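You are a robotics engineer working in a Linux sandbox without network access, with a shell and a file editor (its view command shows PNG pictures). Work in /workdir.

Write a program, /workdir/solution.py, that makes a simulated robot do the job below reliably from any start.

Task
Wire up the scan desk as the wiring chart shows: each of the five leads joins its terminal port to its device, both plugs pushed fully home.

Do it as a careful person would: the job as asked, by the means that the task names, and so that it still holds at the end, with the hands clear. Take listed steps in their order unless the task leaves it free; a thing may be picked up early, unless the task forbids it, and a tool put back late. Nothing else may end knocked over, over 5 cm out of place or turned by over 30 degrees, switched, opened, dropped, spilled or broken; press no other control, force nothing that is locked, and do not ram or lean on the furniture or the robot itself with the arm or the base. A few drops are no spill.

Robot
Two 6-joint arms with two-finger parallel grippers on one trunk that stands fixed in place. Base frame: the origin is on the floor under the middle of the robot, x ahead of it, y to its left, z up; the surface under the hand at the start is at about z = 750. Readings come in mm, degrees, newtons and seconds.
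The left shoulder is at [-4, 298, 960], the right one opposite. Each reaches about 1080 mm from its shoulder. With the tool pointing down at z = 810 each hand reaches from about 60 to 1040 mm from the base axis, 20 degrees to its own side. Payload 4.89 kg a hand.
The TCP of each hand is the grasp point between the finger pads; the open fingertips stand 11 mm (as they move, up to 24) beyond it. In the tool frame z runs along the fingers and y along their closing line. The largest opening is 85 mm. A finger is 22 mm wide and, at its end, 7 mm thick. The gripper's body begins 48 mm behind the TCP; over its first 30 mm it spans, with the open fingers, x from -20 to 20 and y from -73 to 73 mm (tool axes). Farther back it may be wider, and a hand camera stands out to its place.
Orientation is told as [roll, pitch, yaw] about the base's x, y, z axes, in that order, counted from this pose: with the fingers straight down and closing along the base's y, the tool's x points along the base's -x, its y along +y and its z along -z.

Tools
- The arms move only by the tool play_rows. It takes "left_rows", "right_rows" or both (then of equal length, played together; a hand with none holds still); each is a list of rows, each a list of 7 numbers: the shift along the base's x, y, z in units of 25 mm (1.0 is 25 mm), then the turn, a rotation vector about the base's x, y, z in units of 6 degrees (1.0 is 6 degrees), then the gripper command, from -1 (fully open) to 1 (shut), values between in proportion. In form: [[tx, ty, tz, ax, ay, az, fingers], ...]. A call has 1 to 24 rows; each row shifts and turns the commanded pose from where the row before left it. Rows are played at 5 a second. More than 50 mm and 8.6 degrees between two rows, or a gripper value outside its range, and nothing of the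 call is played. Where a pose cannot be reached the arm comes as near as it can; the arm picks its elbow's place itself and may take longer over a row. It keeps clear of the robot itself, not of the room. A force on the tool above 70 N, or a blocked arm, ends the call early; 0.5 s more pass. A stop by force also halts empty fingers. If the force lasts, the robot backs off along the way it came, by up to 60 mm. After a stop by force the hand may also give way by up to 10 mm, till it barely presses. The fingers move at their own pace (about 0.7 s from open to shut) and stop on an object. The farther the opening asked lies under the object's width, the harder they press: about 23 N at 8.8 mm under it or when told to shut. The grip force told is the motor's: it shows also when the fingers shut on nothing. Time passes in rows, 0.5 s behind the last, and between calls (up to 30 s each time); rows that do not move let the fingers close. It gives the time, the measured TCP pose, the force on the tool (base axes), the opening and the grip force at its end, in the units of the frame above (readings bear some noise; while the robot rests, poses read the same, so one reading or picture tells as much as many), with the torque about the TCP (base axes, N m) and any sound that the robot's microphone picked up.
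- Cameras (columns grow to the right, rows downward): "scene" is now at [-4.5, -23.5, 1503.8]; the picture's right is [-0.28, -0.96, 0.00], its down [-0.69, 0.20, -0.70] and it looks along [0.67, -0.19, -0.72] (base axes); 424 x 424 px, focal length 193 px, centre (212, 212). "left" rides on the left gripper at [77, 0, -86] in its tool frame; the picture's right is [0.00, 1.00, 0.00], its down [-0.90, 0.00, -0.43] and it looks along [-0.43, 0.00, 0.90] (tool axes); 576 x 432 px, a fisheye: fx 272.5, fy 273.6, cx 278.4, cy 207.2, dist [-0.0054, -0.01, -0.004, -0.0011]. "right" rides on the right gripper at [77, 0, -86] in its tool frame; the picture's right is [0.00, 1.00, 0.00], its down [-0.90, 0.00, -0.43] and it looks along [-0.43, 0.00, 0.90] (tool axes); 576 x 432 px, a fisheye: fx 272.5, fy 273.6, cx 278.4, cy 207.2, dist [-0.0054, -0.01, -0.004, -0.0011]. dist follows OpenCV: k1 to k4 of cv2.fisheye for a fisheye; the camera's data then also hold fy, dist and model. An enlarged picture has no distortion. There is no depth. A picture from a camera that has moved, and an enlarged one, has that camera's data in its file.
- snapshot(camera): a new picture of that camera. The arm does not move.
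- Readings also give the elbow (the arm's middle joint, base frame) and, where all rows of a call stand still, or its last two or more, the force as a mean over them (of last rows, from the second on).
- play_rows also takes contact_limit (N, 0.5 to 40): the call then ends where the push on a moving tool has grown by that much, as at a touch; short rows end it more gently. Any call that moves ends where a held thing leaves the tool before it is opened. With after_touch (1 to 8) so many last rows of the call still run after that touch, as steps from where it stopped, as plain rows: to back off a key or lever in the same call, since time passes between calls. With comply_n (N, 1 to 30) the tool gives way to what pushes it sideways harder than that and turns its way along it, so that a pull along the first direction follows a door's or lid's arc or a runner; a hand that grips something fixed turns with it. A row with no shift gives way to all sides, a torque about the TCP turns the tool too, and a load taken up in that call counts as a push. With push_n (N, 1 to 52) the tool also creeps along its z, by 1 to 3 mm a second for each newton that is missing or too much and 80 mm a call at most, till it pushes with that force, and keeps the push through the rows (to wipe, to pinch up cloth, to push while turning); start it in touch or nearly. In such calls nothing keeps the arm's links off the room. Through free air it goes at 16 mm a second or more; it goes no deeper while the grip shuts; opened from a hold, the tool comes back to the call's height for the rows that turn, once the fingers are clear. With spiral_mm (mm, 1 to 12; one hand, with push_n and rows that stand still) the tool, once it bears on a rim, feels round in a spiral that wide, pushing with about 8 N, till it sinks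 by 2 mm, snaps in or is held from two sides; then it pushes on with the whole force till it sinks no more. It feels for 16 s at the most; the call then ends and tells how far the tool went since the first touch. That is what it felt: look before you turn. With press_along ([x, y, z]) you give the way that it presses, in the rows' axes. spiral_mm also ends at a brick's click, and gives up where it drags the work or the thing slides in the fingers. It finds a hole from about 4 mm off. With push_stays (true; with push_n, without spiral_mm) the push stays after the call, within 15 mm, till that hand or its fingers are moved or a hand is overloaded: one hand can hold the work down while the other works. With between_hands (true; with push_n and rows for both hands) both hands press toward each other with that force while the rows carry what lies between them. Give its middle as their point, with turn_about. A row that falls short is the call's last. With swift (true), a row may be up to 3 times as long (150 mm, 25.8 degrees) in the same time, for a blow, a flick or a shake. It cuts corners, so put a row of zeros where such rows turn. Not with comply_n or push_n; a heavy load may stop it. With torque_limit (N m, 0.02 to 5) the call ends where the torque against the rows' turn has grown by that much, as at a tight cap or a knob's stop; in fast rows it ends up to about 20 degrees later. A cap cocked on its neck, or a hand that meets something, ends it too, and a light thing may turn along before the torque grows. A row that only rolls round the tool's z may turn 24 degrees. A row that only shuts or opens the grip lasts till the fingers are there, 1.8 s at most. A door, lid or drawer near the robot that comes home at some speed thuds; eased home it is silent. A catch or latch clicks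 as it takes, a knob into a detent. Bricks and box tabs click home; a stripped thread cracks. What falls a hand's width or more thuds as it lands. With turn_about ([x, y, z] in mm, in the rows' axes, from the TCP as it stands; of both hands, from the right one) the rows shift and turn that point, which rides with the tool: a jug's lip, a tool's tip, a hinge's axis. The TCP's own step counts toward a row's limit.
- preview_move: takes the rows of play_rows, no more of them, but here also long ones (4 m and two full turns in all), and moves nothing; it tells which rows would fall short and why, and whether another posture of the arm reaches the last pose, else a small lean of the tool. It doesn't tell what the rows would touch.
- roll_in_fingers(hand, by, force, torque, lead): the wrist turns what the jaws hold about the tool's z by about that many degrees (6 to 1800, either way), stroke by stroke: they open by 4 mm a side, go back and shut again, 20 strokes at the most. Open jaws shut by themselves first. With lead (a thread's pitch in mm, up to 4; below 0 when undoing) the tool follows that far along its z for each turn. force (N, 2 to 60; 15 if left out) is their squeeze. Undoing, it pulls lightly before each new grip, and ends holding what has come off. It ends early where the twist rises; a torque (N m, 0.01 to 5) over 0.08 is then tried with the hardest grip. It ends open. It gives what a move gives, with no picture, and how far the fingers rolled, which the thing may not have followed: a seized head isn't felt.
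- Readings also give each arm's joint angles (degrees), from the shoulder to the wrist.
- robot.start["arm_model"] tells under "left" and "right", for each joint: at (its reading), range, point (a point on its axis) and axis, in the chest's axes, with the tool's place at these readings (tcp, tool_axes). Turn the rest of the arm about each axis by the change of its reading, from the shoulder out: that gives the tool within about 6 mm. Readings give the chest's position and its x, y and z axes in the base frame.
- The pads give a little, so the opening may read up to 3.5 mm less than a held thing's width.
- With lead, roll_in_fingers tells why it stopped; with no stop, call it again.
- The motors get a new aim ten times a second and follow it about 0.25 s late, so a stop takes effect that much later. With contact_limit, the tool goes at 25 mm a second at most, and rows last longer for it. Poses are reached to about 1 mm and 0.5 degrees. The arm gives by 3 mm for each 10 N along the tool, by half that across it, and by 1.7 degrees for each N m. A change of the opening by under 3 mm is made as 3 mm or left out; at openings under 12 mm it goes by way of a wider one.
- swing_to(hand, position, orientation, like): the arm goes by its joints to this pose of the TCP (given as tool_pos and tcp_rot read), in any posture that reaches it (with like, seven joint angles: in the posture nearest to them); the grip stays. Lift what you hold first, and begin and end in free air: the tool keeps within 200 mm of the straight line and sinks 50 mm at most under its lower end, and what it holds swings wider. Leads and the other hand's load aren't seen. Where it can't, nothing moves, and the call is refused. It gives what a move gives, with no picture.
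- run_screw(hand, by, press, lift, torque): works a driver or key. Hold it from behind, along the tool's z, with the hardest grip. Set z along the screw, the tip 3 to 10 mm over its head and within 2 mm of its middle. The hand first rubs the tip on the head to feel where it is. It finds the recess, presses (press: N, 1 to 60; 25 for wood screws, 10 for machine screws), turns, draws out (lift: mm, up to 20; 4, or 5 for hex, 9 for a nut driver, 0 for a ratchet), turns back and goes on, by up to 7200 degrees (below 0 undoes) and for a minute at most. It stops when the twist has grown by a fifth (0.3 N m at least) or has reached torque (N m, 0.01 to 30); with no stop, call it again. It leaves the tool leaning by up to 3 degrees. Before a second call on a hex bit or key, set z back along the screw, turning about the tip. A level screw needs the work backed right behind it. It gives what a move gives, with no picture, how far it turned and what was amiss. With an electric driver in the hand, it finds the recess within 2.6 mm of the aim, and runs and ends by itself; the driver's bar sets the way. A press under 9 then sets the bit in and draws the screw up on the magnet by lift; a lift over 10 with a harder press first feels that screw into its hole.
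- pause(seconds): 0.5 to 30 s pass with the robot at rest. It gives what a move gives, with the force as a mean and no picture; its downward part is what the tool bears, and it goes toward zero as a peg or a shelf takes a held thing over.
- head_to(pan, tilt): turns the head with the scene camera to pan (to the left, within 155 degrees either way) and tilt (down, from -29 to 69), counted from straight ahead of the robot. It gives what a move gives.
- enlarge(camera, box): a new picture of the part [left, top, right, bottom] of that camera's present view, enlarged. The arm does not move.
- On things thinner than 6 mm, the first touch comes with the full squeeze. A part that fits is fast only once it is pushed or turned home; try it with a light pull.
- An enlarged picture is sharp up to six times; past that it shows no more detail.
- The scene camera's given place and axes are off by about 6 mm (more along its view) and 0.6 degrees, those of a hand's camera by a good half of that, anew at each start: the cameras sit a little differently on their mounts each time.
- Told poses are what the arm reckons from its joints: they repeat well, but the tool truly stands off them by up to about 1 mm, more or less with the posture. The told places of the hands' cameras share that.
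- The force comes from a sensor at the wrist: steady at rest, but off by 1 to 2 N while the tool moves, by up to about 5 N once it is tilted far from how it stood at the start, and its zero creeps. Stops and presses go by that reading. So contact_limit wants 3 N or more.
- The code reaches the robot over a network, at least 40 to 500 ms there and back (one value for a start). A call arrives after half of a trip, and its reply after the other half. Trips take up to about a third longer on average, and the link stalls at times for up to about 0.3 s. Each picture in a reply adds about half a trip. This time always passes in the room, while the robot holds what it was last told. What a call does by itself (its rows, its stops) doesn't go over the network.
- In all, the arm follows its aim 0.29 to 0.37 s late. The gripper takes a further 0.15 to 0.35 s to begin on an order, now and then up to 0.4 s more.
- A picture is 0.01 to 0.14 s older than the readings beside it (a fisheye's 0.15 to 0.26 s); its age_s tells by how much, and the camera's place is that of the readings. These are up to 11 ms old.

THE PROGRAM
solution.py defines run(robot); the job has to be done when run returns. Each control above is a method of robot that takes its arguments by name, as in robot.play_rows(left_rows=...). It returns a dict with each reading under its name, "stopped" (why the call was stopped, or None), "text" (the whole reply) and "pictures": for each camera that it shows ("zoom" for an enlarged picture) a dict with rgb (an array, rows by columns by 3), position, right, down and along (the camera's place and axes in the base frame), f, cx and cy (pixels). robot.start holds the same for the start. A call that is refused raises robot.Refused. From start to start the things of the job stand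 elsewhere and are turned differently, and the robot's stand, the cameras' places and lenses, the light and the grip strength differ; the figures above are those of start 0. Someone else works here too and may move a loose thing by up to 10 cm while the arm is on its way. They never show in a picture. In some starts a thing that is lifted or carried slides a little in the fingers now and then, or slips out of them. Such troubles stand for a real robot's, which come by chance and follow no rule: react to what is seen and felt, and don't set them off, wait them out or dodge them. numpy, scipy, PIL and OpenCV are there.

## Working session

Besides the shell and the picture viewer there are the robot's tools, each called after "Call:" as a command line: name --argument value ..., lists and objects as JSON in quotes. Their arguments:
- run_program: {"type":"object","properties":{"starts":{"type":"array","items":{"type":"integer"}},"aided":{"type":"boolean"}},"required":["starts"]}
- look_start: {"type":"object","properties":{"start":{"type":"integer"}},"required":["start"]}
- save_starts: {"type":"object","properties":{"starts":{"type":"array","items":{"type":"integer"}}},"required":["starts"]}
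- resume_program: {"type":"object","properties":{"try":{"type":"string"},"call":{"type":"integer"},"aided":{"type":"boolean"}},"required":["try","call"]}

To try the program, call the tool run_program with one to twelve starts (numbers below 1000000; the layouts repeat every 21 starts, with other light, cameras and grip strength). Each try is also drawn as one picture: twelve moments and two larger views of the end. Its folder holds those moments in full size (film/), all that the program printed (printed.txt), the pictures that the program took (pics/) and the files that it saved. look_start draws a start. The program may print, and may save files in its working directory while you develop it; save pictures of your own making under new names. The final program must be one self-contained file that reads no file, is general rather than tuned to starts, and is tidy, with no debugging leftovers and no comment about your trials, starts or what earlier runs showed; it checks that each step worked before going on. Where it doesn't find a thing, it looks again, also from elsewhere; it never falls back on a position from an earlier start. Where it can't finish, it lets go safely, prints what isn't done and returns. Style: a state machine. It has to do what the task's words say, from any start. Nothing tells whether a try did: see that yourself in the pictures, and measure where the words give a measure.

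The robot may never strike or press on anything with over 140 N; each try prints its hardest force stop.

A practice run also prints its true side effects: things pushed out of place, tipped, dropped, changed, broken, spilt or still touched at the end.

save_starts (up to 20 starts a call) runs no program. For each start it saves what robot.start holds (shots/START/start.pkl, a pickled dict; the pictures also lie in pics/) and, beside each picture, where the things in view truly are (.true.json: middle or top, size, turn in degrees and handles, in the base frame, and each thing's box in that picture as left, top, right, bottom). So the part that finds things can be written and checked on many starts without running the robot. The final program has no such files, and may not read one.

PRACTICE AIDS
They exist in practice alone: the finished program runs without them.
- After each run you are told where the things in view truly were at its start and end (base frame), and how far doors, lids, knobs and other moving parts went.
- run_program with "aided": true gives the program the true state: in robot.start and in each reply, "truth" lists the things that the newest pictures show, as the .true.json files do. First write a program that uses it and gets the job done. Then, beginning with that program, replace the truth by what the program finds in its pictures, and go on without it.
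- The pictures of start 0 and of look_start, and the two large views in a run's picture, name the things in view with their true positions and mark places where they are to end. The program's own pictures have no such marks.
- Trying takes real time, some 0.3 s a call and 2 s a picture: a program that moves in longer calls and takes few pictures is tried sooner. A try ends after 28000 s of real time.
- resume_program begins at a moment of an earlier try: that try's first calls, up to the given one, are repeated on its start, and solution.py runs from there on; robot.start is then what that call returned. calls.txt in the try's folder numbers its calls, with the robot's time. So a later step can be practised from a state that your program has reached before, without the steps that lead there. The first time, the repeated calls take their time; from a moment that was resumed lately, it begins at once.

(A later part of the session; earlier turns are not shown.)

View /tmp/red.png

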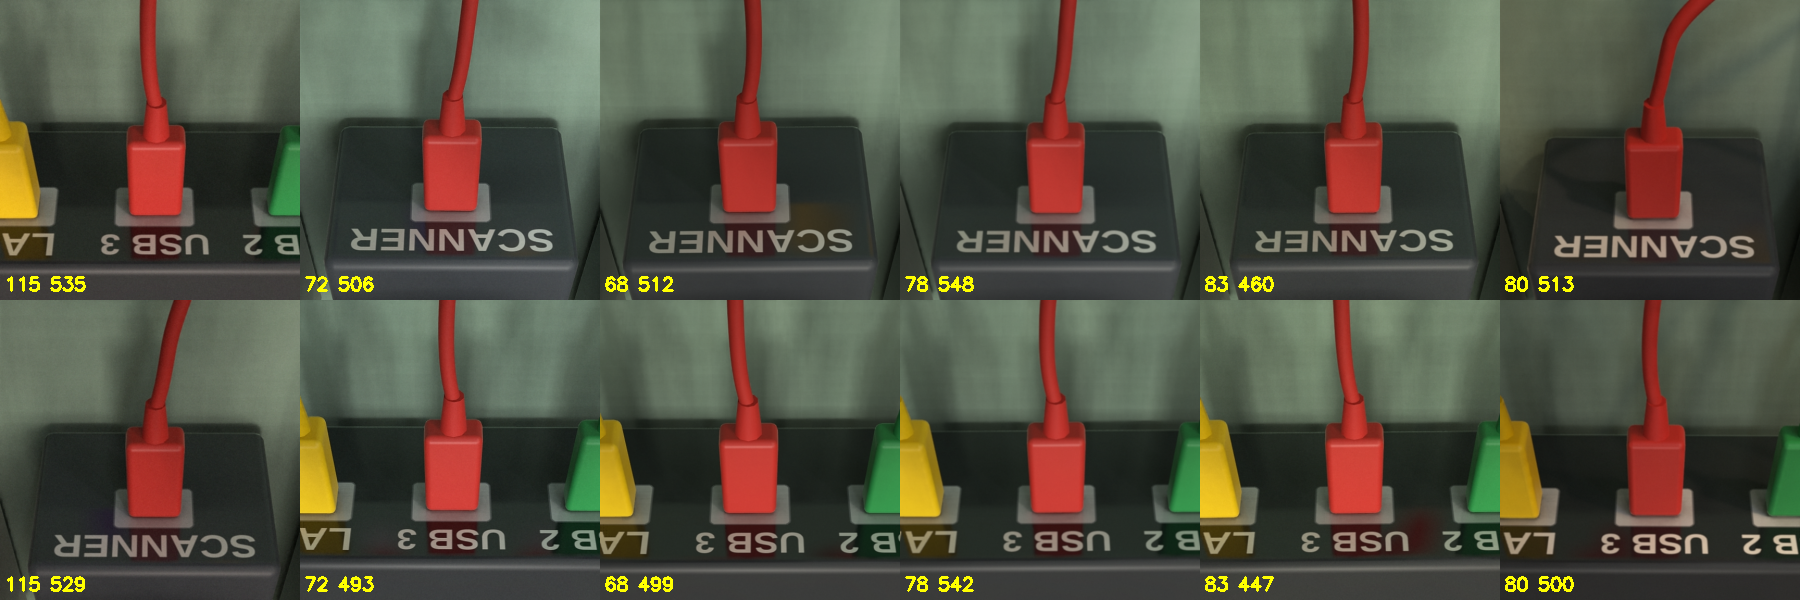

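```bash
cd /workdir && cmp solution.py dev/final_028.py && echo "solution.py is the file that ran in 028"; cat runs/028_start*/printed.txt
```

```text
solution.py is the file that ran in 028
inspect: the plug can't be laid free
carry: the right arm was stopped: stopped in row 9 (right hand): the held thing left the tool; the commanded pose is now the measured one
straighten: the lead is no longer where it was
```

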